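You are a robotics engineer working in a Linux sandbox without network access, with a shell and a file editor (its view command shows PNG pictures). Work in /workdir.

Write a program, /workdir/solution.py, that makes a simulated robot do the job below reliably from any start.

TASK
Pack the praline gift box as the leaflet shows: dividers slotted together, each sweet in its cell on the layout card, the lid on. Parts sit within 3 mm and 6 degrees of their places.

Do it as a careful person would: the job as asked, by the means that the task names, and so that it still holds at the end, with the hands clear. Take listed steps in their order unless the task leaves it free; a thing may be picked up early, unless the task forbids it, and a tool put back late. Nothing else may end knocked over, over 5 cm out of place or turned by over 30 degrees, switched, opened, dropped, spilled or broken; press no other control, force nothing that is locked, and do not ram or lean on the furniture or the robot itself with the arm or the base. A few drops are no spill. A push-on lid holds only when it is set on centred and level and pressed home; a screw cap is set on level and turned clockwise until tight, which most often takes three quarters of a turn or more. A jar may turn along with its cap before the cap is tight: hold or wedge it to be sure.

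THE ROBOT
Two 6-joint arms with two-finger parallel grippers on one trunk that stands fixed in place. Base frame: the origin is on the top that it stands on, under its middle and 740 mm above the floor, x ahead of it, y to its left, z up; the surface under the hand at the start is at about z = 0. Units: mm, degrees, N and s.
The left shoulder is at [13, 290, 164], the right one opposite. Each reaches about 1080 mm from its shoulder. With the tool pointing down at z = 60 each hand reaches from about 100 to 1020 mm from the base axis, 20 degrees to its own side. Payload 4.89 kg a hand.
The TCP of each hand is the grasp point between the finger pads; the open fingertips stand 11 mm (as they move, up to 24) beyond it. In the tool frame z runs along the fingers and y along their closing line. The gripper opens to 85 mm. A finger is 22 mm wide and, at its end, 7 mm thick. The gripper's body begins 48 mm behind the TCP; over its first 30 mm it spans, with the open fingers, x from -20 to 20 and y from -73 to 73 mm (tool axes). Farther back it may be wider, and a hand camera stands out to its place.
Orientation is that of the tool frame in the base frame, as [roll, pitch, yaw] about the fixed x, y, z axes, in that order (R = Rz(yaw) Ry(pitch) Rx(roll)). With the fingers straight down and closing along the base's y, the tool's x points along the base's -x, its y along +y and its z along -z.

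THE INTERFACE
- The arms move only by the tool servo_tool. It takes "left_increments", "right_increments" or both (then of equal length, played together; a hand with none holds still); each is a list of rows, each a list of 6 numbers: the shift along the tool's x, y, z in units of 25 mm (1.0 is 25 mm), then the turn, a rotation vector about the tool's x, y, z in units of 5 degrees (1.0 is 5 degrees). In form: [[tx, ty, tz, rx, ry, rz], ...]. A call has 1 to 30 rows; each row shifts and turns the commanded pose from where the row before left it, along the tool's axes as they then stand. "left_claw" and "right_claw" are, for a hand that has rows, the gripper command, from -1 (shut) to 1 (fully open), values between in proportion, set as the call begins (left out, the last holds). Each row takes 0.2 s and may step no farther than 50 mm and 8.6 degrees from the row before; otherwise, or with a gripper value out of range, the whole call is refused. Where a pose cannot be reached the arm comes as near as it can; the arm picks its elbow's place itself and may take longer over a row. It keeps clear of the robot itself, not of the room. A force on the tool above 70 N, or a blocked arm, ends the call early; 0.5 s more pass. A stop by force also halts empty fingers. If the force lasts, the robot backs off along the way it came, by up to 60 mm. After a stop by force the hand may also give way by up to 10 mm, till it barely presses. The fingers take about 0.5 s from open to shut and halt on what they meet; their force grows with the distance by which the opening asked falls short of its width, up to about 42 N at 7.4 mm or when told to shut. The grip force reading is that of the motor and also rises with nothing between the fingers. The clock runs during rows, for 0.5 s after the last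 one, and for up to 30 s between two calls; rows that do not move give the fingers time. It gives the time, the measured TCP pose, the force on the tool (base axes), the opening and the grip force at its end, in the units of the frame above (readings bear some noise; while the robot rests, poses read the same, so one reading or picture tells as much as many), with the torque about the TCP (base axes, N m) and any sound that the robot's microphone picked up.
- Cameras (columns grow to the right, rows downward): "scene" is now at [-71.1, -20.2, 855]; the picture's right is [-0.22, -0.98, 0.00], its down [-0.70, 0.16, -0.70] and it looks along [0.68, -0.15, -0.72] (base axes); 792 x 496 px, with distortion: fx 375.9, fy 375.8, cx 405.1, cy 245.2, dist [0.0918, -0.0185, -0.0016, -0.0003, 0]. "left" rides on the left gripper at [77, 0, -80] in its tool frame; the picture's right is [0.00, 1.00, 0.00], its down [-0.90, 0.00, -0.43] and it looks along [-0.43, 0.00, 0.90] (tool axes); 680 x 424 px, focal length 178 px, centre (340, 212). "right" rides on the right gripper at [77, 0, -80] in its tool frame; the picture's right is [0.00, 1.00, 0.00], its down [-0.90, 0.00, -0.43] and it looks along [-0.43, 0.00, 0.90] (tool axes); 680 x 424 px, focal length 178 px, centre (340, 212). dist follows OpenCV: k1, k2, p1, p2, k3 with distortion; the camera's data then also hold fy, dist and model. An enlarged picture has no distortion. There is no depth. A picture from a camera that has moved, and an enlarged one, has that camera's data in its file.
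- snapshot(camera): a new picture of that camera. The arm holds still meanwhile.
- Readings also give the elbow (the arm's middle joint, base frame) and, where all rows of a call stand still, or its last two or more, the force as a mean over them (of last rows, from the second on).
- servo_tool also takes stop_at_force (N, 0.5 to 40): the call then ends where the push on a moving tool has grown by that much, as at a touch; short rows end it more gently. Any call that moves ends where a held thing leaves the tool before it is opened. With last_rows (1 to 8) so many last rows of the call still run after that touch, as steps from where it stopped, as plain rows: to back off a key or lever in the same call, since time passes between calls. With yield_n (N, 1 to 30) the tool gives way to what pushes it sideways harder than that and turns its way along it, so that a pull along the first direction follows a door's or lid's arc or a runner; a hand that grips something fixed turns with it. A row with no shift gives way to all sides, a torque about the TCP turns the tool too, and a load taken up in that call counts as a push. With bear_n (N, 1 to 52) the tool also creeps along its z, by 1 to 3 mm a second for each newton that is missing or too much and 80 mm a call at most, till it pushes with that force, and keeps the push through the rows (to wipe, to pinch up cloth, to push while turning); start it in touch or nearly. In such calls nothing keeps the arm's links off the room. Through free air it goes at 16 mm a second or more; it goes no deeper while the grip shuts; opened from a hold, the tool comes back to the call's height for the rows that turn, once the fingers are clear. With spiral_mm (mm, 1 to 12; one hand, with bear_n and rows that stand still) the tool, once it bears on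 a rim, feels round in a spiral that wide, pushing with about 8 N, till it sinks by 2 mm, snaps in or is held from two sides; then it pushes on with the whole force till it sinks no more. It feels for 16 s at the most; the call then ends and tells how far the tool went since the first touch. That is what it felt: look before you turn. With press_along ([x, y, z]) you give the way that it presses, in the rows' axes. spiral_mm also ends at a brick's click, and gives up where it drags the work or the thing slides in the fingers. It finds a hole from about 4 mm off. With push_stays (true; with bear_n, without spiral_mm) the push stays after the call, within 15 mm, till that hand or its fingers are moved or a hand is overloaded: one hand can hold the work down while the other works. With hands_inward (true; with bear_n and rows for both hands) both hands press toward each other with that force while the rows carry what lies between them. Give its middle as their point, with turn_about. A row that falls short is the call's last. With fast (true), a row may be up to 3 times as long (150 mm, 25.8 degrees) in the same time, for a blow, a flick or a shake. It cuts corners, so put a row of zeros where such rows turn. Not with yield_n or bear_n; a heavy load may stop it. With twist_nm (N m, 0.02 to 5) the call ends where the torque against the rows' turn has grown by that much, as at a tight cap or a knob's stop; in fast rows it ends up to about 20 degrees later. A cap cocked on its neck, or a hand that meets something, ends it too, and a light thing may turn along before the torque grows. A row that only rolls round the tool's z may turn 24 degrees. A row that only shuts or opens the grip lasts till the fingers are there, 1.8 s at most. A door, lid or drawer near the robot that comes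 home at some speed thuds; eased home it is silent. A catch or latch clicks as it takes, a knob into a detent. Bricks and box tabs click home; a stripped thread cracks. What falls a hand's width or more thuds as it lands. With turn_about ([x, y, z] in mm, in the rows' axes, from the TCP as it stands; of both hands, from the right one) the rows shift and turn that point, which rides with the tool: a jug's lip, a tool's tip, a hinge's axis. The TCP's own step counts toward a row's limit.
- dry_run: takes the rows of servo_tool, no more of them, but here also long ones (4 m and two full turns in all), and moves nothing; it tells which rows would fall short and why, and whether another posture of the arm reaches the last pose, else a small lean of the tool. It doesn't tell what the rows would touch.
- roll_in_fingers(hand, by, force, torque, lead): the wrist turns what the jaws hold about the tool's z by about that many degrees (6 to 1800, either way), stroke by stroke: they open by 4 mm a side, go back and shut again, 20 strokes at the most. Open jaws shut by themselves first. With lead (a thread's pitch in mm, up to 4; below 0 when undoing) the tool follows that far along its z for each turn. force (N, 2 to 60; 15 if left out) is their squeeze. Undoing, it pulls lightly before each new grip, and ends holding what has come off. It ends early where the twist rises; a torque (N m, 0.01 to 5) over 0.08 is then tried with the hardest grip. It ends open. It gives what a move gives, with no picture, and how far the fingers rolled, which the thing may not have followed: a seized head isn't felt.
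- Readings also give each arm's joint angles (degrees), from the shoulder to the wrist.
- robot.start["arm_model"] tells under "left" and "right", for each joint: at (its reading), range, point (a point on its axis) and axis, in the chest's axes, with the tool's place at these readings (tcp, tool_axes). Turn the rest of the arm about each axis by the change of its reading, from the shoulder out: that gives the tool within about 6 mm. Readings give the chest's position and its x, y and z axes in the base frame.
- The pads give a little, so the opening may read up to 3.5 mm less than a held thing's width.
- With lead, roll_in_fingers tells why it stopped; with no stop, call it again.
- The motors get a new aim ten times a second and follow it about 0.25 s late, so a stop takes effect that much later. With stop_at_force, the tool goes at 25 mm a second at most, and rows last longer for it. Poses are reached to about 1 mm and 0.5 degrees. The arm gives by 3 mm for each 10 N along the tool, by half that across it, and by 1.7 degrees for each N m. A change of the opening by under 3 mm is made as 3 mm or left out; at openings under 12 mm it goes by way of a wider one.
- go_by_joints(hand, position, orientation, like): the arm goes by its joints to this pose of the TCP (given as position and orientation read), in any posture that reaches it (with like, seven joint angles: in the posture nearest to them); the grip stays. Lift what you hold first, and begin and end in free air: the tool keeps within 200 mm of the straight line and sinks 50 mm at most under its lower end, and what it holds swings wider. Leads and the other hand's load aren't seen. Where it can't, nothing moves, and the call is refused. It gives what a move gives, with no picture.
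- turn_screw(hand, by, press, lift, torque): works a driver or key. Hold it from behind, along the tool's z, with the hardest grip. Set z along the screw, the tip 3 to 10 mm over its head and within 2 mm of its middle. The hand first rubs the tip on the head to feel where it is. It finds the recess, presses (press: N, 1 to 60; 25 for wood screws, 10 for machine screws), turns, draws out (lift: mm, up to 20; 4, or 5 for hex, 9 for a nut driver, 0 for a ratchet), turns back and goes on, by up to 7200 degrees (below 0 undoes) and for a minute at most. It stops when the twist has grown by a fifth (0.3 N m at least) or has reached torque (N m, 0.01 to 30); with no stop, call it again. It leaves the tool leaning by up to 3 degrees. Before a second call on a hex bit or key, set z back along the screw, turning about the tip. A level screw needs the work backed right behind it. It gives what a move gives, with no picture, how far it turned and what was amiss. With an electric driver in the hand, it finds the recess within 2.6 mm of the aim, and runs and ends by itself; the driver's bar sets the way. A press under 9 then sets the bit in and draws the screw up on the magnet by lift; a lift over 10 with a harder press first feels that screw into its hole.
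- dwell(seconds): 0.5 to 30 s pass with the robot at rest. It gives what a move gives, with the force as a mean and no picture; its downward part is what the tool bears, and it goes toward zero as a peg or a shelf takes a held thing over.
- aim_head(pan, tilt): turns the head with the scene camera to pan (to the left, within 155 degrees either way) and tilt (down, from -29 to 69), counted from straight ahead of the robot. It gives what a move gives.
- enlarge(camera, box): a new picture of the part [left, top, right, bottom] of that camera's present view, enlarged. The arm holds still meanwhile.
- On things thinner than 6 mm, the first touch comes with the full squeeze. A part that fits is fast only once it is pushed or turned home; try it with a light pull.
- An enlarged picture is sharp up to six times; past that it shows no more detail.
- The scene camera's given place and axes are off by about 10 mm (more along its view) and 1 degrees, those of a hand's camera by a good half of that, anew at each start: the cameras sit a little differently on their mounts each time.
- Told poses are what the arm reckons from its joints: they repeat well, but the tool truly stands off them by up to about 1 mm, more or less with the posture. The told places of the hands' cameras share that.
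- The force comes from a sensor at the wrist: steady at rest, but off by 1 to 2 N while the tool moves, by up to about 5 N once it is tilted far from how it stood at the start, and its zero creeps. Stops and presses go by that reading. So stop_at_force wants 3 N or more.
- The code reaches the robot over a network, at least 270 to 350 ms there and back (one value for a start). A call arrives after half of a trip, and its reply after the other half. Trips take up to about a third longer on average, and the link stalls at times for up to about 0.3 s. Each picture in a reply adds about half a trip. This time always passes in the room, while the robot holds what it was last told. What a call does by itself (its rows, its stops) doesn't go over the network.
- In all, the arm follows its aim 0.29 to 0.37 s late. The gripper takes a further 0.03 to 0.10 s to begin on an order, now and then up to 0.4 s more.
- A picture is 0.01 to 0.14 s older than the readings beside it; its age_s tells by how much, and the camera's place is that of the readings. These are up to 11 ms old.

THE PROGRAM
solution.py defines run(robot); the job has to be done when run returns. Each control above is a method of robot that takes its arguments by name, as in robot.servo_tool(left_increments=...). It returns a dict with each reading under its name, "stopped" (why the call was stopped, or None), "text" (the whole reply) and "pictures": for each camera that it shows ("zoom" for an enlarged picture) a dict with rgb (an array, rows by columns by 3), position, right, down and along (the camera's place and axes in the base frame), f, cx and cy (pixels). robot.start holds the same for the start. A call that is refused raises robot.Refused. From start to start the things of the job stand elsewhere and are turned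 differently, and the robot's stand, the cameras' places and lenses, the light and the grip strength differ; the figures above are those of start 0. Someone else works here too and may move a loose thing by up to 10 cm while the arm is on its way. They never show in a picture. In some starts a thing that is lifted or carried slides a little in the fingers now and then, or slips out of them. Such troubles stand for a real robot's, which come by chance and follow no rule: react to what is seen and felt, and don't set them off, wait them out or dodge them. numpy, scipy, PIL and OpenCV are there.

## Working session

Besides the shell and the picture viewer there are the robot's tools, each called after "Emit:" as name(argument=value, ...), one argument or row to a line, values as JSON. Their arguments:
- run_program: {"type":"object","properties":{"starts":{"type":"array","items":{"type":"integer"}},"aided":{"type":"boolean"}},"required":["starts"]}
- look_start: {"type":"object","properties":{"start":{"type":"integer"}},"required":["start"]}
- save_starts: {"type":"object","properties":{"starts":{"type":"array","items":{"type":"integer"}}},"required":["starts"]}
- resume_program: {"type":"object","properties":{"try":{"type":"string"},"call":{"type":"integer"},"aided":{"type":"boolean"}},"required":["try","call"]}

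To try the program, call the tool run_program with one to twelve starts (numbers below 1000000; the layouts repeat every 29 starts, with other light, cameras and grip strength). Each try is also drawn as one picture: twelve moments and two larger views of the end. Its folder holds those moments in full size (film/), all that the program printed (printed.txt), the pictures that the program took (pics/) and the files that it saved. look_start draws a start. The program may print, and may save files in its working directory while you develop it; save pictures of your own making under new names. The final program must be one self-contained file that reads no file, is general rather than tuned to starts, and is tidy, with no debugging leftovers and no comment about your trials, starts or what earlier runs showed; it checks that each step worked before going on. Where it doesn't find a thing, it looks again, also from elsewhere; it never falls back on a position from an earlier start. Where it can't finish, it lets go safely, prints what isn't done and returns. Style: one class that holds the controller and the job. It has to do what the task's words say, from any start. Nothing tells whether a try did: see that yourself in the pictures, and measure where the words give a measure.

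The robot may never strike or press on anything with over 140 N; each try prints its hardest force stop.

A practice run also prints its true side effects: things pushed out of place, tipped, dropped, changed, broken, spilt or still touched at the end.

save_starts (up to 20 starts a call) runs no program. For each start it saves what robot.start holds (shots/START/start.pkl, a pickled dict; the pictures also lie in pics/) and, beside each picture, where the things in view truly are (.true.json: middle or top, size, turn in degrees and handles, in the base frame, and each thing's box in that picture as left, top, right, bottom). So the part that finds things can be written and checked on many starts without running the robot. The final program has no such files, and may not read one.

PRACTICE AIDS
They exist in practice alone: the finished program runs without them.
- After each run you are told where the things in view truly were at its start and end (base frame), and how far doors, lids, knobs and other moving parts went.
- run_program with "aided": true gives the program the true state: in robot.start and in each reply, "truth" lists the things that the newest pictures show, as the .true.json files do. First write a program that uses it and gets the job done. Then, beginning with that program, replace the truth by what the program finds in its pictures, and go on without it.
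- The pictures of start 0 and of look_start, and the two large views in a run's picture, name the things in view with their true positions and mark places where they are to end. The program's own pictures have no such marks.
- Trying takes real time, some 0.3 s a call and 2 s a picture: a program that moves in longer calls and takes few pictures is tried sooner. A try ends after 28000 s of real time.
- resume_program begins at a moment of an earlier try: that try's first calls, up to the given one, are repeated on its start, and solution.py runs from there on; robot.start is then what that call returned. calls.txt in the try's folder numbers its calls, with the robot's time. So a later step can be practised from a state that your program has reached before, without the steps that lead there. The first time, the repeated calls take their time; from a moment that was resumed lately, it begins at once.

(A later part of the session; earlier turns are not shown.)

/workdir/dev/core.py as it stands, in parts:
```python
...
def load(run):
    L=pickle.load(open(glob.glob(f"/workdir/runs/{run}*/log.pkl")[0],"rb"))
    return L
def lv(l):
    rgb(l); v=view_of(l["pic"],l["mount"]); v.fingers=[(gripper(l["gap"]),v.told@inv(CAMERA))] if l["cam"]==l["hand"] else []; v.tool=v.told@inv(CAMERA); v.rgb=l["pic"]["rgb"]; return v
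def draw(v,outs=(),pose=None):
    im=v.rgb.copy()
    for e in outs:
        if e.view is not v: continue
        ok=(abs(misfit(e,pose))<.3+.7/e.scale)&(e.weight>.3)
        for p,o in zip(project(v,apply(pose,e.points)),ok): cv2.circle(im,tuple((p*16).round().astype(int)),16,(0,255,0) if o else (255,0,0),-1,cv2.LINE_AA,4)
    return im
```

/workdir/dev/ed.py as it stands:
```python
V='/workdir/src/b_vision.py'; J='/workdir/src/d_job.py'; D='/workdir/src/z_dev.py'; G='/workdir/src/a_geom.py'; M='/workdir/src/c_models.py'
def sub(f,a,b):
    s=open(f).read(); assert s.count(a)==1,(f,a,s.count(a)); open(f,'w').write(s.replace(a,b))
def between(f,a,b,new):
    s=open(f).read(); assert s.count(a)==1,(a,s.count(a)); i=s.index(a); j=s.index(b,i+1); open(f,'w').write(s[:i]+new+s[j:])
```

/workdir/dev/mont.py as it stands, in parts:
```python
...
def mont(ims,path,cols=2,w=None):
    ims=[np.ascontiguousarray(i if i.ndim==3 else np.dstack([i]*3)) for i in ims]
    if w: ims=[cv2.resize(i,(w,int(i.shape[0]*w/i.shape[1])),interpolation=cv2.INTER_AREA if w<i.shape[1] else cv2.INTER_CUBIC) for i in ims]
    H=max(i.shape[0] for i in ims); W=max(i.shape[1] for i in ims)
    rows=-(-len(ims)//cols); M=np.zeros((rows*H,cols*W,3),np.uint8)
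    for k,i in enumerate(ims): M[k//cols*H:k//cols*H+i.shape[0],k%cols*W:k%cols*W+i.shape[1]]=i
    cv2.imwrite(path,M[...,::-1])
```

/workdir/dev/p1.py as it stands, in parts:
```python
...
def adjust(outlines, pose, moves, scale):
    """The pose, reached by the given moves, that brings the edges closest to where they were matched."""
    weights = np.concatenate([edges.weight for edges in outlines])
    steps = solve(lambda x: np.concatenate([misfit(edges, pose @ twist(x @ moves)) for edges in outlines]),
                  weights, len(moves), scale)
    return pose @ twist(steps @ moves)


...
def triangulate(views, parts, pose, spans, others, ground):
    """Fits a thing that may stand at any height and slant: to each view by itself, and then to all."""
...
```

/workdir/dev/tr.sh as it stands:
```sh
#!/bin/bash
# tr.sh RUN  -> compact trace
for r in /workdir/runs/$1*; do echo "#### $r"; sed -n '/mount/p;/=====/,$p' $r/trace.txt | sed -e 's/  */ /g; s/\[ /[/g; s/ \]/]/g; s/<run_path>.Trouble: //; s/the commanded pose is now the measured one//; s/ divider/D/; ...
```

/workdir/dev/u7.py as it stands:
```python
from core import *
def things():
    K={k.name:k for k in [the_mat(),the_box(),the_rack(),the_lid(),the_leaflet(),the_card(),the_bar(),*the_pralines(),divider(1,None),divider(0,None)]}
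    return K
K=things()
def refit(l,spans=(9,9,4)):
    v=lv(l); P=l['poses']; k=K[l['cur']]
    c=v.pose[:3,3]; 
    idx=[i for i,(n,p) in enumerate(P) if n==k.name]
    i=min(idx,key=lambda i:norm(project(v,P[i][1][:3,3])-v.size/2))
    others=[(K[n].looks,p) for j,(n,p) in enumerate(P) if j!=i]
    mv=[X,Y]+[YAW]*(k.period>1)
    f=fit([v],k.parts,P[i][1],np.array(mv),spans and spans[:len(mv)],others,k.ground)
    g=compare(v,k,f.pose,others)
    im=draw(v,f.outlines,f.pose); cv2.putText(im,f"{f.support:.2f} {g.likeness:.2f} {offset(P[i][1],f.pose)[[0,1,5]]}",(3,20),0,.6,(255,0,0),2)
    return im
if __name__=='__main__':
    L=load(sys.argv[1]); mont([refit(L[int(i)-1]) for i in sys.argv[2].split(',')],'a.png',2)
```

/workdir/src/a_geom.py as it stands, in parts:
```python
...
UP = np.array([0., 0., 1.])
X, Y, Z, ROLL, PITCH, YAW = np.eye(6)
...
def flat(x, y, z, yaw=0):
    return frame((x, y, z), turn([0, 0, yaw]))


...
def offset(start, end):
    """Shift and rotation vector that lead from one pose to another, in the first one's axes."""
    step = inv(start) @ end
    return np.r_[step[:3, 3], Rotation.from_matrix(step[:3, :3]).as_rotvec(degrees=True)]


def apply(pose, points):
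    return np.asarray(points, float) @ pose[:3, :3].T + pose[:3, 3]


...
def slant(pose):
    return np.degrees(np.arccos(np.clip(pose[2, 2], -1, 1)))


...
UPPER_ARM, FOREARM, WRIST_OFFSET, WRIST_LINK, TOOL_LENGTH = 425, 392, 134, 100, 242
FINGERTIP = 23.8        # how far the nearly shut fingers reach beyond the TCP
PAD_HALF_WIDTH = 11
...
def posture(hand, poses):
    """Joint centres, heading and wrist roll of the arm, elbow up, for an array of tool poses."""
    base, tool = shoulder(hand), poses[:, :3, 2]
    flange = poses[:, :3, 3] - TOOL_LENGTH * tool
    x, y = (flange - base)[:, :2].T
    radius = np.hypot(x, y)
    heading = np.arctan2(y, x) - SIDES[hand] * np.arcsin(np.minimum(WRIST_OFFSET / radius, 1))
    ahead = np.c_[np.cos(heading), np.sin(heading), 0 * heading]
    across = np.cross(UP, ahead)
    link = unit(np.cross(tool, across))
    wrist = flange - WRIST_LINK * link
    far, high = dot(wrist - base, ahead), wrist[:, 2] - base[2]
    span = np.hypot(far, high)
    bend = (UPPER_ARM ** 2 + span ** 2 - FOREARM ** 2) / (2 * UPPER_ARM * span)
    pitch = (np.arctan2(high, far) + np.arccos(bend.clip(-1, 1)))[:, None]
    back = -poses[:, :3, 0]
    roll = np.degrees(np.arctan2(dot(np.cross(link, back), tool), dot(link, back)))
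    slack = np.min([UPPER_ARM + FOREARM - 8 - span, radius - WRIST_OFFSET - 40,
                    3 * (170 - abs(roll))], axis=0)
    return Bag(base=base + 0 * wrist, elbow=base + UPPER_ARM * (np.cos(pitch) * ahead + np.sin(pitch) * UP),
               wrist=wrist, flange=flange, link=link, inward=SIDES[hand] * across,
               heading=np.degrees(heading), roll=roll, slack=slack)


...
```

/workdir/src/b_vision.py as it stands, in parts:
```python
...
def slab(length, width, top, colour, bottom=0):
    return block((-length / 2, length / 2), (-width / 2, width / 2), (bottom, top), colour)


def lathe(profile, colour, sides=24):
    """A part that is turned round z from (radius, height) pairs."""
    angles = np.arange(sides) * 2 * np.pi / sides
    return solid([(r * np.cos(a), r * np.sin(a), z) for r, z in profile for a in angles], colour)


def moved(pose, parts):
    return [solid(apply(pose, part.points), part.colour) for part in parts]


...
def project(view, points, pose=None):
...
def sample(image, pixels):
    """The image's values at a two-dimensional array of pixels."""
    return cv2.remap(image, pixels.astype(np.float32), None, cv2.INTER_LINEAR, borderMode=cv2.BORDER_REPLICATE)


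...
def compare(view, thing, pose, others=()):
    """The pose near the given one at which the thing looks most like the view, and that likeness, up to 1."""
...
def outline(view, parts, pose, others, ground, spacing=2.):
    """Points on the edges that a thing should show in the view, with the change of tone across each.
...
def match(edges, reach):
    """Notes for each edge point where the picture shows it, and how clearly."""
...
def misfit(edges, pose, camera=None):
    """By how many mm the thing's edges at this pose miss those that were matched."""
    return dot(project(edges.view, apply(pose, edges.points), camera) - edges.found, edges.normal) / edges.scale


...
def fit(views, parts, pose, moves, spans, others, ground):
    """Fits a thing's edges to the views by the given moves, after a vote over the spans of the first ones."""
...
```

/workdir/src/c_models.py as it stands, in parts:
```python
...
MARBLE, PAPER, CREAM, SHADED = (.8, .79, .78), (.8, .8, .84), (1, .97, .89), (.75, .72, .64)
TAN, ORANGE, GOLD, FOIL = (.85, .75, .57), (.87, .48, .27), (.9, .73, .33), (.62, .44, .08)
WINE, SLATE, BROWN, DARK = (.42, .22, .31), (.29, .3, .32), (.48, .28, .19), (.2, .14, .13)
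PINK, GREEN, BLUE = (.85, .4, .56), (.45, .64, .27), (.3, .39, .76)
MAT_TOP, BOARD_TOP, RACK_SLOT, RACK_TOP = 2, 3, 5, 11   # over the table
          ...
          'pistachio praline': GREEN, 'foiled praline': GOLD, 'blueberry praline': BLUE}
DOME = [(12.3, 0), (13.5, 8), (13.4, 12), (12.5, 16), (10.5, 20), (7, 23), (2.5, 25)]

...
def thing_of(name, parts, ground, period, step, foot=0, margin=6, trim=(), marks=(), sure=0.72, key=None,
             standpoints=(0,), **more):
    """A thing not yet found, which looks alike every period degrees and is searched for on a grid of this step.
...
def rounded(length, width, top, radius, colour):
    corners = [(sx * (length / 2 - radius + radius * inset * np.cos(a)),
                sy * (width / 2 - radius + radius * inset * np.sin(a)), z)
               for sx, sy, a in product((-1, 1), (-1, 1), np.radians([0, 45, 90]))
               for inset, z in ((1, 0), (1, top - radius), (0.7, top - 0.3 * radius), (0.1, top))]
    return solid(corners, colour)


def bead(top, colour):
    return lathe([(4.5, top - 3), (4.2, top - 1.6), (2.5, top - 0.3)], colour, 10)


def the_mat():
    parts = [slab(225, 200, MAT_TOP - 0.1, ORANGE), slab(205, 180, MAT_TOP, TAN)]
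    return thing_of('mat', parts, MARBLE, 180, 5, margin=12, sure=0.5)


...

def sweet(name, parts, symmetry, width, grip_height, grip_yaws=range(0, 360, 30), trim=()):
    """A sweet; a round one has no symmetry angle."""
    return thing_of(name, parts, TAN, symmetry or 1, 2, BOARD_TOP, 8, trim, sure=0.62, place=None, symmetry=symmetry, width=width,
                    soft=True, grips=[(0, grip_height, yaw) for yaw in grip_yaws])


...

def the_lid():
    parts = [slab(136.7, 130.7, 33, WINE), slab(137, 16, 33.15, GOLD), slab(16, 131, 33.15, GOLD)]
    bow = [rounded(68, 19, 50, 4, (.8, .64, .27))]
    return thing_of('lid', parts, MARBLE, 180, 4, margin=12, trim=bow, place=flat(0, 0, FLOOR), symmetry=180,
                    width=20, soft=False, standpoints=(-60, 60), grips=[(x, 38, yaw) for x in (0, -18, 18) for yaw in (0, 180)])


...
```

View /workdir/dev/a.png

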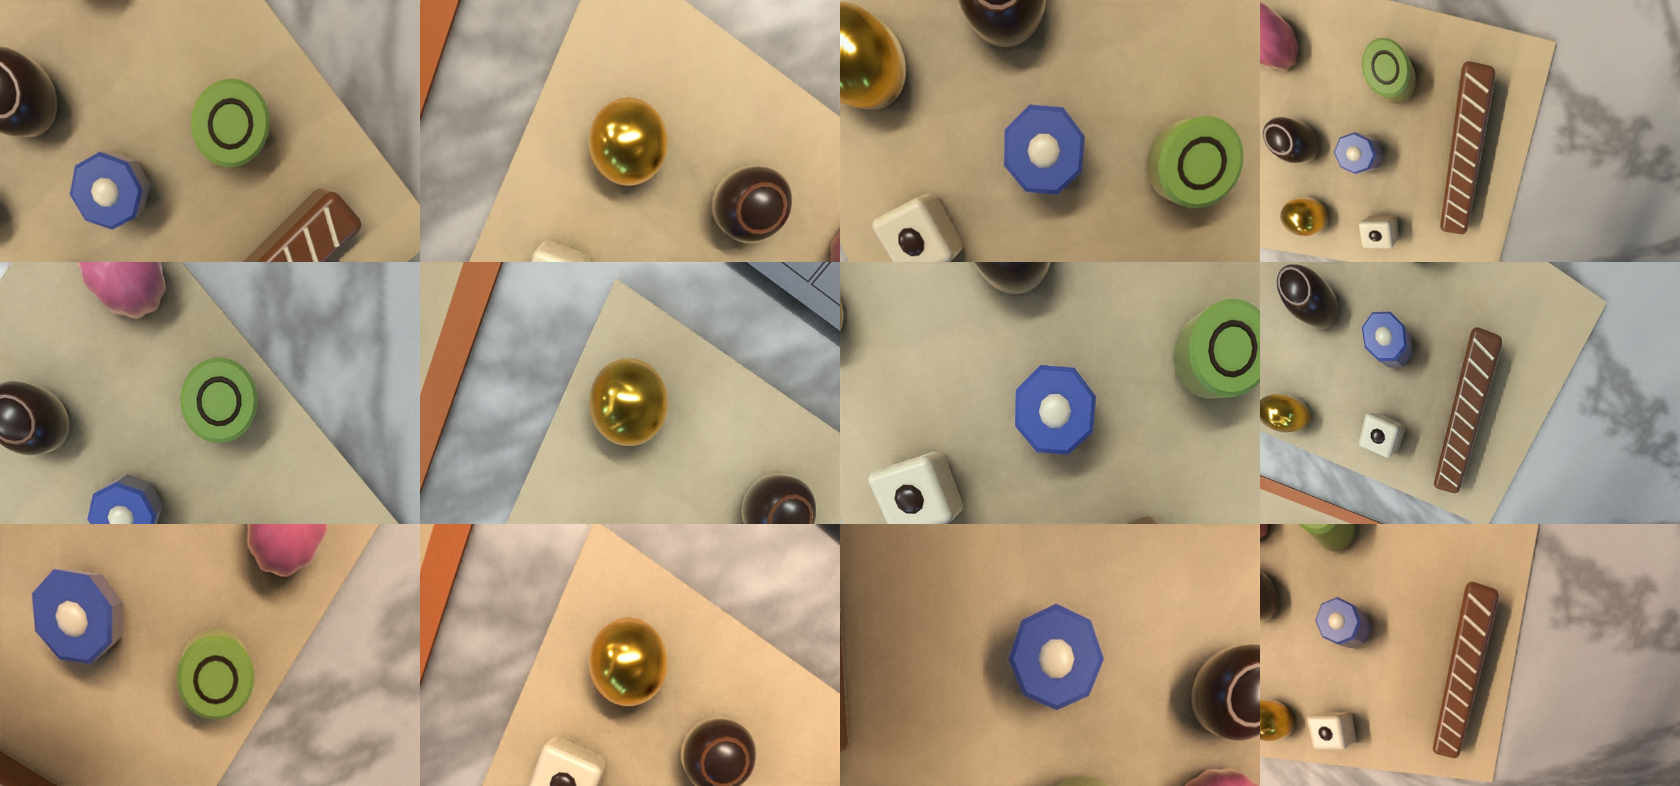

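```bash
cd /workdir && dev/tr.sh 026_start2 150 | sed -n '/===== dark/,$p' | grep -E " m (dark|white|rasp|pist|foil|blue|marz)|inhand" | cut -c1-140 | head -48; cd dev; python3 - <<'E'
from u7 import *
L=load('026_start2'); idx=[i+1 for i,l in enumerate(L) if l['tag']=='pick' and 'divider' not in l['cur']]; print(idx)
seen={}
for i in idx: seen.setdefault(L[i-1]['cur'],i)
I=list(seen.values())+[i+1 for i,l in enumerate(L) if l['tag']=='inspect' and l['cur']=='marzipan bar'][1:3]
mont([cv2.resize(refit(L[i-1],None if L[i-1]['tag']=='pick' else (9,9,4)),(560,350)) for i in I],'a.png',3)
E
```

```text
[182 #82] m dark 1 True 1.00 moved [-0.4 -0.4 0. 0.] err [0.1 -0.5 -0.2 0.] 
[184 #83] m dark 1 True 0.75 moved [0.3 0.4 0. 0.] err [0.5 -0.8 -0.2 0.] 
[191 #84] inhand 25.7 4.9 0.36 slid [0. 0.5 -0. 0. 0. 0.] err [-0.2 -0.5 -0.3 0.] -> err [-0.2 -0.5 -0.3 0.]
[196 #85] m dark 1 True 0.69 moved [-0.5 0.4 0. 0.] err [0.3 -0.4 -0.2 0.] 
[198 #86] m white 1 True 0.80 moved [-0.2 -0.4 0. 14.9] err [0.6 -1.2 -0.2 0.4] 
[200 #87] m white 1 True 0.90 moved [1.1 -0.1 0. -0.4] err [0.5 -2.4 -0.2 -0.] 
[207 #88] inhand 22.0 5.7 0.38 slid [-0. -0.7 0. 0. 0. -0.] err [0.4 -0.5 -0.7 -0.3] -> err [0.4 -0.5 -0.7 -0.3]
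[212 #89] m white 1 True 0.81 moved [0.4 0.6 0. 0.6] err [-0.5 -1.1 -0.2 -0.] 
[214 #90] m raspberry 1 True 0.78 moved [-0.3 -0.2 0. 0.] err [-0.2 -0.1 -0.2 0.] 
[216 #91] m raspberry 1 False 0.43 moved [0. 0.1 0. 0.] err [-0.1 -0.1 -0.2 0.] 
[220 #92] m raspberry 1 True 0.79 moved [-0.1 0. 0. 0.] err [-0.2 0. -0.2 0.] 
[222 #93] m raspberry 1 True 0.46 moved [-0.1 0.3 0. 0.] err [0.1 0. -0.2 0.] 
[234 #94] inhand 24.5 5.8 0.57 slid [-0. -0.1 0. 0. -0. 0.] err [0.2 -1.3 -0.3 -0.] -> err [0.1 -1.2 -0.3 -0.]
[239 #95] m raspberry 1 True 0.83 moved [-0.8 -0.8 0. 0.] err [-0.8 -0.4 -0.2 0.] 
[241 #96] m pistachio 1 True 1.00 moved [-1.1 -0.2 0. 0.] err [-0.2 -0.3 -0.2 0.] 
[243 #97] m pistachio 1 True 0.70 moved [0.6 1.7 0. 0.] err [1.5 -0.9 -0.2 0.] 
[252 #98] inhand 26.0 5.5 0.12 slid [-0. -0.2 -0. 0. -0. -0.] err [-0.5 -0.2 0.2 -0.] -> err [-0.5 -0.2 0.2 -0.]
[255 #99] inhand 26.0 5.6 0.04 slid [-0. -0.3 0. -0. -0. -0.] err [-0.1 -0.3 -0. -0.] -> err [-0.1 -0.3 -0. -0.]
[260 #100] m pistachio 1 True 0.51 moved [-1.3 0.2 0. -0.] err [0.6 0.5 -0.2 -0.] 
[262 #101] m foiled 1 True 0.88 moved [-1. -0.7 0. 0.] err [0.3 -0.5 -0.2 0.] 
[264 #102] m foiled 1 False 0.43 moved [0.6 0.7 0. 0.] err [1. -1.1 -0.2 0.] 
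[268 #103] m foiled 1 True 0.88 moved [-0.6 -0.8 0. 0.] err [0.5 -0.4 -0.2 0.] 
[270 #104] m foiled 1 False 0.00 moved [0. 0. 0. 0.] err [-63.5 -20.3 -0.2 0.] 
[280 #108] m foiled 1 True 0.90 moved [-0.6 -0.2 0. 0.] err [-0.2 -0.3 -0.2 0.] 
[282 #109] m foiled 1 True 0.88 moved [1.1 0.9 0. 0.] err [0.8 -1.3 -0.2 0.] 
[290 #110] inhand 26.0 3.2 0.56 slid [0. 0.1 -0. 0. 0. 0.] err [0.3 -0.3 -0.3 0.] -> err [0.4 -0.2 -0.3 0.]
[295 #111] m foiled 1 True 0.69 moved [-0.1 -0.2 0. -0.] err [0.3 -0.6 -0.2 -0.] 
[297 #112] m blueberry 1 False 0.32 moved [-0.3 -0.5 0. 1.4] err [0.3 -1. -0.2 -16.] 
[303 #115] m blueberry 1 True 0.81 moved [-0.3 -0.4 0. 2.6] err [0.1 -1. -0.2 0.2] 
[305 #116] m blueberry 1 True 0.50 moved [0.9 0.9 0. 2.3] err [1. -1.8 -0.2 2.5] 
[313 #117] inhand 25.1 9.8 0.20 slid [0. 1.1 -0. -0. 0. 0.] err [0.7 -0.1 -0.8 2.4] -> err [0.7 -0.1 -0.8 2.4]
[318 #118] m blueberry 1 True 0.52 moved [0.4 -0.1 0. -3.9] err [0.4 -0.6 -0.2 -0.5] 
[320 #119] m marzipan bar 1 True 0.81 moved [-0.4 -0.1 0. -0.4] err [0.2 -0.5 -0.2 -0.1] 
[322 #120] m marzipan bar 1 False 0.37 moved [0.1 -0. 0. 0.] err [0.3 -0.5 -0.2 -0.] 
[326 #121] m marzipan bar 1 True 0.80 moved [-0.4 0. 0. -0.6] err [0.3 -0.5 -0.2 -0.2] 
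[328 #122] m marzipan bar 1 True 0.79 moved [-0.2 0.3 0. 0.1] err [0.1 -0.2 -0.2 -0.1] 
[335 #123] inhand 19.2 6.4 0.00 slid [0. 0.6 0. 0. 0. 0.] err [0. -0.6 -0. -0.3] -> err [0. -0.6 -0. -0.3]
[340 #124] m marzipan bar 1 True 0.71 moved [-0.3 -4.6 0. 0.1] err [-0.6 -4.7 -0.2 -0.5] 
[342 #125] m marzipan bar 1 False 0.24 moved [0.1 -0.6 0. -0.1] err [-0.5 -5.3 -0.2 -0.6] 
[346 #126] m marzipan bar 1 True 0.70 moved [0. -0.4 0. -0.] err [-0.5 -5.1 -0.2 -0.5] 
[348 #127] m marzipan bar 1 False 0.20 moved [0.2 -0.3 0. -0.1] err [-0.3 -5.4 -0.2 -0.7] 
[352 #128] m marzipan bar 1 True 0.69 moved [-0.1 -0. 0. 0.] err [-0.6 -5.1 -0.2 -0.5] 
[354 #129] m marzipan bar 1 False 0.22 moved [-0. -0.3 0. -0.2] err [-0.6 -5.3 -0.2 -0.7] 
[83, 87, 91, 93, 97, 102, 104, 109, 116, 120, 122, 125, 127, 129]
```

View /workdir/dev/a.png

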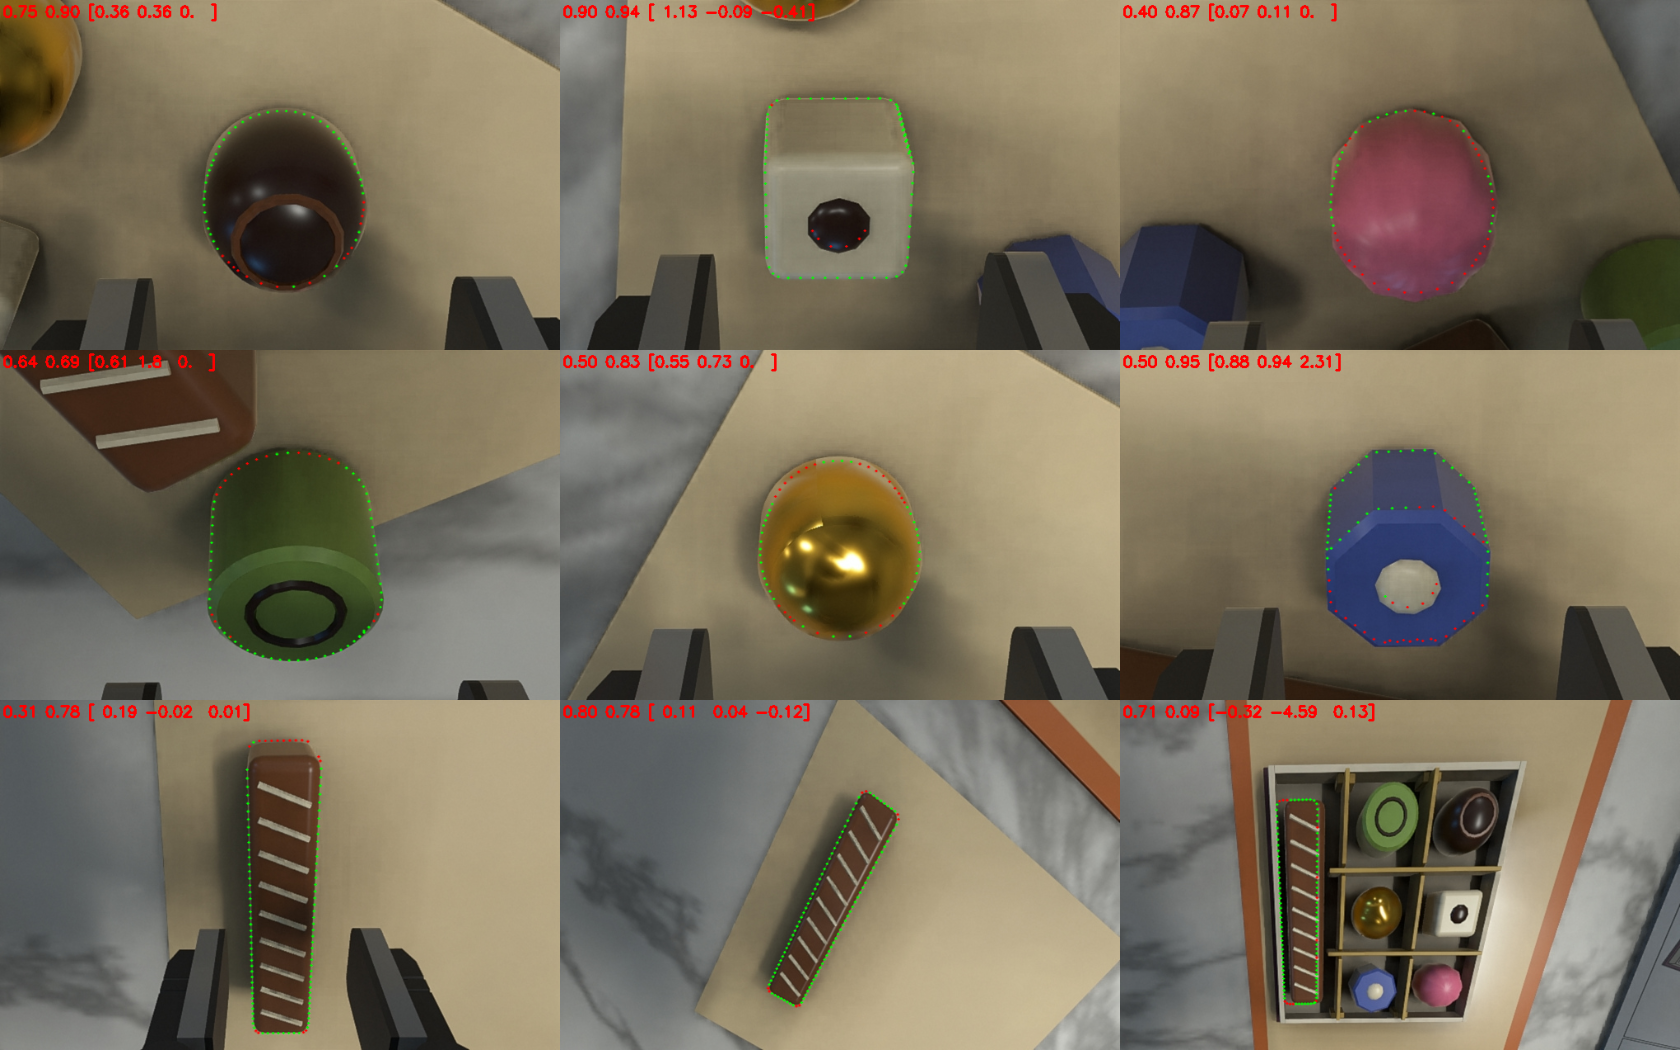

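```bash
cd /workdir/dev && cat > u10.py <<'E'
from u7 import *
# samples: (name, top view, pick view, pose)
S={}
for run in ('026_start2','028_start0','028_start1','028_start4','028_start3'):
    L=load(run)
    for i,l in enumerate(L):
        if l['tag'] in('pick','run') and 'divider' not in l['cur'] and l['cur'] and L[i-1]['tag']=='inspect':
            p=[p for n,p in l['poses'] if n==l['cur']][0]
            if np.hypot(*(project(lv(l),p[:3,3])-lv(l).size/2))<150 and run not in [r[0] for r in S.get(l['cur'],[])]: S.setdefault(l['cur'],[]).append((run,lv(L[i-1]),lv(l),p))
def rect(v,pose,z,w,h,k=10):
    xs,ys=np.meshgrid(np.arange(-w*k,w*k)/k,-np.arange(-h*k,h*k)/k)
    px=project(v,apply(pose,np.stack([xs,ys,0*xs+z],-1))); im=sample(v.rgb,px)
    im=np.clip(im*1.5,0,255).astype(np.uint8)
    for a in range(-w//5*5,w+1,5): cv2.line(im,((a+w)*k,h*k-4),((a+w)*k,h*k+4),(0,255,255),1)
    for a in range(-h//5*5,h+1,5): cv2.line(im,(w*k-4,(a+h)*k),(w*k+4,(a+h)*k),(0,255,255),1)
    return im
if __name__=='__main__':
    print({n:len(s) for n,s in S.items()})
    a=np.hstack([rect(S[n][1][1],S[n][1][3],z,16,16) for n,z in (('dark praline',23),('pistachio praline',24),('white praline',23),('blueberry praline',23),('raspberry praline',12))])
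    b=rect(S['marzipan bar'][1][1],S['marzipan bar'][1][3],23.5,80,16)
    cv2.imwrite('a.png',np.vstack([a,b])[...,::-1])
E
python3 u10.py
```

```text
{'dark praline': 5, 'white praline': 5, 'raspberry praline': 5, 'pistachio praline': 5, 'foiled praline': 5, 'blueberry praline': 5, 'marzipan bar': 5}
```

View /workdir/dev/a.png

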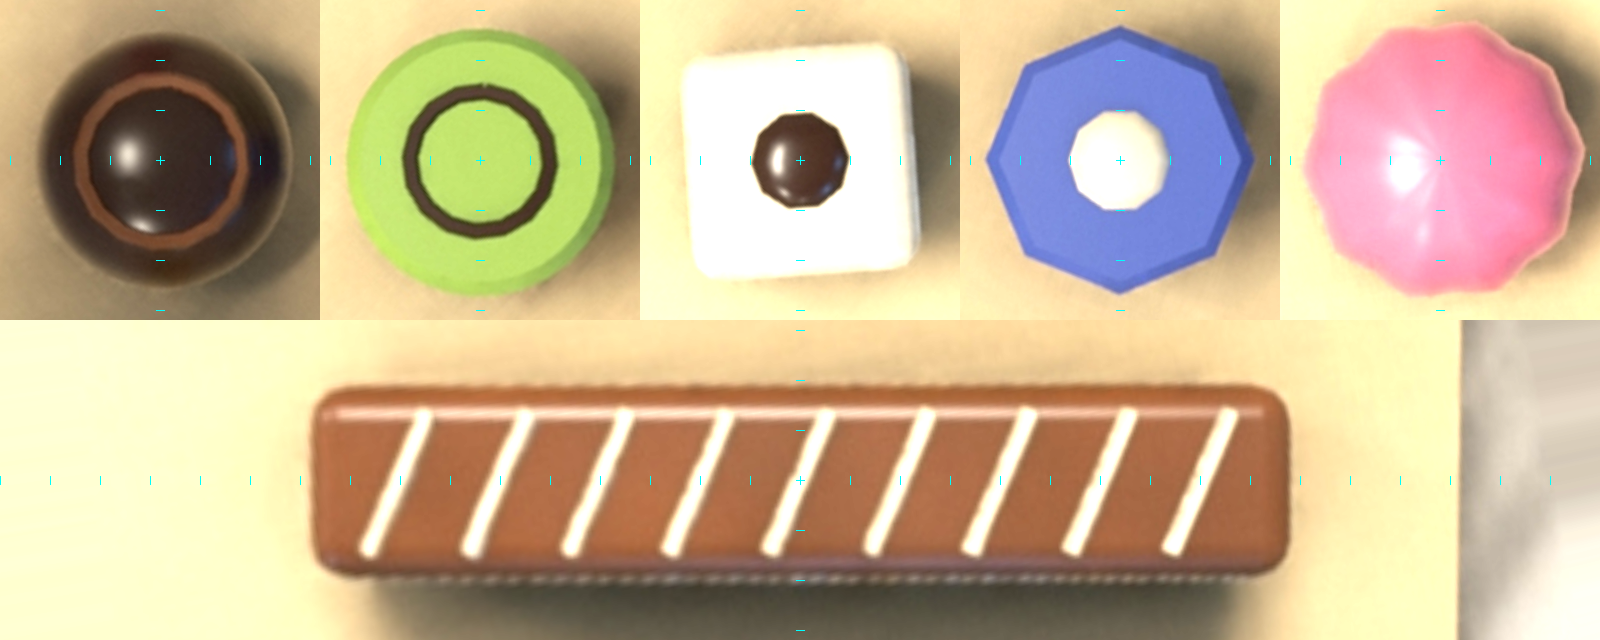

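```bash
cd /workdir/dev && cat > u11.py <<'E'
from u10 import *
import sys
RING=(.55,.33,.22)
def dome(p,c): 
    r0,h1,top,e=p[:4]; a=np.radians([0,15,30,45,60,75])
    return lathe([(r0,0)]+[(13.5*np.cos(t)**e,h1+(top-h1)*np.sin(t)**e) for t in a]+[(0.5,top)],c)
def ring(ro,ri,z,c,b): return [lathe([(ro,z-0.5),(ro,z)],c,16),lathe([(ri,z-0.5),(ri,z+0.02)],b,16)]
def bead2(r,z,c): return lathe([(r,z),(0.87*r,z+0.4*(24-z)+0.2),(0.5*r,24-0.15*(24-z))],c,10)
M={'dark praline':([13,11,25,0.95,8.8,7.3,22.8],lambda p:[dome(p,DARK),*ring(p[4],p[5],p[6],RING,DARK)]),
 'foiled praline':([13,11,25,0.95],lambda p:[dome(p,FOIL)]),
 'raspberry praline':([13,11,25,0.95],lambda p:[dome(p,PINK)]),
 'pistachio praline':([13.5,21.5,12,23.5,7.8,6.2],lambda p:[lathe([(p[0],0),(p[0],p[1]),(p[2],p[3])],GREEN),*ring(p[4],p[5],p[3]+0.5,DARK,GREEN)]),
 'blueberry praline':([13.5,21,12.2,22.5,5,22.5],lambda p:[lathe([(p[0],0),(p[0],p[1]),(p[2],p[3])],BLUE,8),bead2(p[4],p[5],CREAM)]),
 'white praline':([23,22.5,2.5,4.8,22.5],lambda p:[rounded(p[0],p[0],p[1],p[2],CREAM),bead2(p[3],p[4],DARK)]),
 'marzipan bar':([100,20,23,3.5,16,23.8],lambda p:[rounded(p[0],p[1],p[2],p[3],BROWN)]+[q for x in range(-40,41,10) for q in moved(flat(x,0,0,-22),[slab(1.6,p[4],p[5],CREAM,22)])])}
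ims=[]
for n in sys.argv[1].split(','):
    n=[k for k in M if k.startswith(n)][0]; p0,f=M[n]; p=np.array(p0,float); k=K[n]; mv=np.array([X,Y,YAW][:3 if k.period>1 else 2])
    sm=S[n][:4]; poses=[s[3] for s in sm]
    def cost(p,refit=False):
        parts=f(p); c=[]
        for j,(run,a,b,_) in enumerate(sm):
            o=[match(outline(v,parts,poses[j],(),TAN,1.5),1.0) for v in (a,b)]
            P=adjust(o,poses[j],mv,0.5)
            if refit: poses[j]=P
            for e in o: c.append(np.mean(1-e.weight*np.exp(-0.5*(misfit(e,P)/0.35)**2)))
        return np.mean(c)
    cost(p,1); best=cost(p,1); c0=best
    for step in (0.8,0.4,0.4,0.2):
        for i in range(len(p)):
            for s in (1,-1):
                while True:
                    q=p.copy(); q[i]+=s*step*(0.1 if p0[i]<1 else 1)
                    try: c=cost(q)
                    except Exception: c=9
                    if c<best-0.002: p,best=q,c
                    else: break
        best=cost(p,1)
    print(n,p.round(2),f'{c0:.2f}->{best:.2f}',flush=True)
    for v in sm[1][1:3]:
        r=fit([v],f(p),poses[1],mv,None,(),TAN); im=draw(v,r.outlines,r.pose); c=project(v,poses[1][:3,3]+10*UP).astype(int); x0=np.clip(c[0]-170,0,340); ims.append(im[:,x0:x0+340])
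mont(ims,sys.argv[2],4)
E
(timeout 560 python3 u11.py dark,foil,rasp,white a.png & timeout 560 python3 u11.py pist,blue,marz b.png; wait)
```

```text
dark praline [12.2  12.2  26.6   0.95  9.    7.3  23.8 ] 0.34->0.21
pistachio praline [13.5 22.7 12.2 23.9  7.6  6.2] 0.25->0.21
foiled praline [11.   11.8  27.8   0.95] 0.32->0.20
blueberry praline [13.5 22.6 12.2 24.1  5.  22.5] 0.30->0.14
raspberry praline [13.2  14.6  25.    0.95] 0.50->0.34
white praline [23.  23.7  2.7  4.8 22.5] 0.28->0.17
marzipan bar [99.6 19.2 23.8  3.3 15.6 24.4] 0.25->0.14
```

```bash
cd /workdir/dev && cat > p2.py <<'E'
from ed import *
sub(M,"DOME = [(12.3, 0), (13.5, 8), (13.4, 12), (12.5, 16), (10.5, 20), (7, 23), (2.5, 25)]","DOME = [(12.2, 0), (13.4, 9), (13.5, 13), (12.8, 17), (11, 21), (8, 23.6), (3, 25)]\nDRUM = [(13.5, 0), (13.5, 22.6), (12.2, 24)]")
between(M,"def bead(","def the_mat",'''def bead(colour):
    return lathe([(4.9, 23.5), (4.8, 24.4), (4, 25.4), (2.2, 26)], colour, 10)


def ring(radius, top, colour, inner_colour):
    return [lathe([(r, top - 0.6), (r, top + 0.01 * k)], tint, 16)
            for k, (r, tint) in enumerate([(radius, colour), (radius - 1.5, inner_colour)])]


''')
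between(M,"def sweet(","def the_lid",'''def sweet(name, parts, symmetry, width, grip_height, grip_yaws=range(0, 360, 30)):
    """A sweet; a round one has no symmetry angle."""
    return thing_of(name, parts, TAN, symmetry or 1, 2, BOARD_TOP, 8, sure=0.62, place=None, symmetry=symmetry,
                    width=width, soft=True, grips=[(0, grip_height, yaw) for yaw in grip_yaws])


def the_pralines():
    return [sweet('raspberry praline', [lathe(DOME, PINK)], None, 27, 10),
            sweet('pistachio praline', [lathe(DRUM, GREEN), *ring(7.7, 24.5, DARK, GREEN)], None, 27, 13),
            sweet('blueberry praline', [lathe(DRUM, BLUE, 8), bead(CREAM)], 45, 27, 13, np.arange(22.5, 360, 45)),
            sweet('dark praline', [lathe(DOME, DARK), *ring(8.9, 23.8, BROWN, DARK)], None, 27, 10),
            sweet('foiled praline', [lathe(DOME, FOIL)], None, 27, 10),
            sweet('white praline', [rounded(23, 23, 23.8, 2.7, CREAM), bead(DARK)], 90, 23, 13, range(0, 360, 90))]


def the_bar():
    stripes = [part for x in range(-40, 41, 10)
               for part in moved(flat(x, 0, 0, -22), [slab(1.6, 15.6, 24.4, CREAM, 23)])]
    return sweet('marzipan bar', [rounded(99.6, 19.4, 23.8, 3.3, BROWN), *stripes], 180, 20, 13, (0, 180))


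''')
sub(G,"""    slack = np.min([UPPER_ARM + FOREARM - 8 - span, radius - WRIST_OFFSET - 40,
                    3 * (170 - abs(roll))], axis=0)""","""    slack = np.min([UPPER_ARM + FOREARM - 8 - span, span - LEAST_SPAN, radius - WRIST_OFFSET - 40,
                    3 * (170 - abs(roll))], axis=0)""")
sub(G,"FINGERTIP = 23.8 ","LEAST_SPAN = 155        # from shoulder to wrist, with the elbow folded\nFINGERTIP = 23.8 ")
E
python3 p2.py; cat > u12.py <<'E'
from u10 import *
ims=[]
for n in S:
    k=K[n]; mv=np.array([X,Y,YAW][:3 if k.period>1 else 2]); o=[]
    for j,(run,a,b,p) in enumerate(S[n]):
        f=fit([a],k.parts,p,mv,(9,9,4)[:len(mv)],(),TAN); g=fit([b],k.parts,f.pose,mv,None,(),TAN); t=triangulate([a,b],k.parts,f.pose,None,(),TAN)
        d=(inv(b.tool)[:3,:3]@(g.pose-f.pose)[:3,3])
        o.append(f'{f.support:.2f} {g.support:.2f} {d[0]:.1f},{d[1]:.1f} z{(t.pose-f.pose)[2,3]:.1f} s{slant(t.pose):.0f}')
        if j==1:
            c=project(b,p[:3,3]+10*UP).astype(int); x0=np.clip(c[0]-170,0,340); ims.append(draw(b,g.outlines,g.pose)[:,x0:x0+340])
    print(n[:5],' | '.join(o))
L=load('026_start2'); I=[i for i,l in enumerate(L) if l['tag']=='inspect' and l['cur']=='marzipan bar'][2]
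for n in S:
    l=dict(L[I],cur=n); im=refit(l)
ims.append(im[:,170:510])
mont(ims,'a.png',4)
v=lv(L[I]); P=L[I]['poses']
for j,(n,p) in enumerate(P):
    if n in S:
        k=K[n]; mv=np.array([X,Y,YAW][:3 if k.period>1 else 2]); others=[(K[m].looks,q) for i,(m,q) in enumerate(P) if i!=j]
        f=fit([v],k.parts,p,mv,(9,9,4)[:len(mv)],others,TAN); print(n,f'{f.support:.2f}',offset(p,f.pose)[[0,1,5]],f'{compare(v,k,f.pose,others).likeness:.2f}')
E
python3 u12.py
```

```text
dark  1.00 0.98 0.0,0.2 z-0.1 s0 | 1.00 0.99 0.3,0.3 z-0.5 s0 | 1.00 0.92 -0.3,-0.8 z0.3 s1 | 0.95 0.97 -0.1,-0.2 z0.1 s0 | 1.00 0.97 -0.2,-0.5 z0.3 s0
white 0.94 0.67 -0.2,-0.2 z0.1 s3 | 0.97 0.62 -0.3,0.0 z0.3 s2 | 0.95 0.61 -0.0,-0.1 z0.1 s2 | 0.95 0.59 -0.3,0.0 z0.2 s3 | 0.97 0.47 -0.7,0.3 z1.0 s3
raspb 0.92 0.60 -0.0,-0.0 z0.5 s8 | 0.91 0.62 -0.1,-0.1 z0.4 s4 | 0.89 0.63 -0.3,-0.1 z0.5 s5 | 0.89 0.57 -0.2,0.1 z0.3 s5 | 0.89 0.67 0.2,-0.2 z0.1 s3
pista 1.00 0.90 -0.2,0.2 z0.1 s0 | 1.00 0.83 0.1,-0.1 z-0.2 s2 | 1.00 0.87 -0.1,-0.7 z-0.0 s2 | 0.73 0.83 0.3,-0.3 z-1.0 s2 | 1.00 0.86 -0.3,-0.3 z0.4 s2
foile 0.88 0.65 -0.1,0.3 z0.2 s5 | 0.94 0.82 -0.3,-0.0 z0.3 s2 | 1.00 0.76 -0.4,-0.1 z0.5 s5 | 0.90 0.62 0.1,0.1 z-0.2 s4 | 0.96 0.63 -0.5,-0.2 z0.9 s5
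blueb 1.00 0.87 -0.4,0.3 z0.2 s3 | 1.00 0.92 -0.3,-0.2 z0.0 s2 | 1.00 0.84 -0.4,-0.0 z0.1 s3 | 1.00 0.86 0.1,-0.4 z-0.5 s2 | 1.00 0.90 -0.1,0.0 z-0.1 s2
marzi 1.00 0.95 -0.1,0.1 z0.1 s1 | 1.00 0.99 0.1,-0.2 z-0.2 s0 | 1.00 0.94 -0.2,-0.5 z0.3 s0 | 1.00 0.94 0.0,0.0 z-0.2 s0 | 1.00 0.95 0.1,0.0 z-0.1 s0
dark praline 0.84 [ 0.01 -0.63 -0.  ] 0.68
white praline 0.92 [-0.57 -0.43 -1.11] 0.50
raspberry praline 0.75 [-0.68  0.1  -0.  ] 0.73
pistachio praline 0.70 [ 1.47 -0.54  0.  ] 0.28
foiled praline 0.89 [-0.43 -0.48 -0.  ] 0.69
blueberry praline 0.82 [-1.08 -0.38  4.36] 0.58
marzipan bar 0.98 [-0.42 -0.74  0.15] 0.08
```

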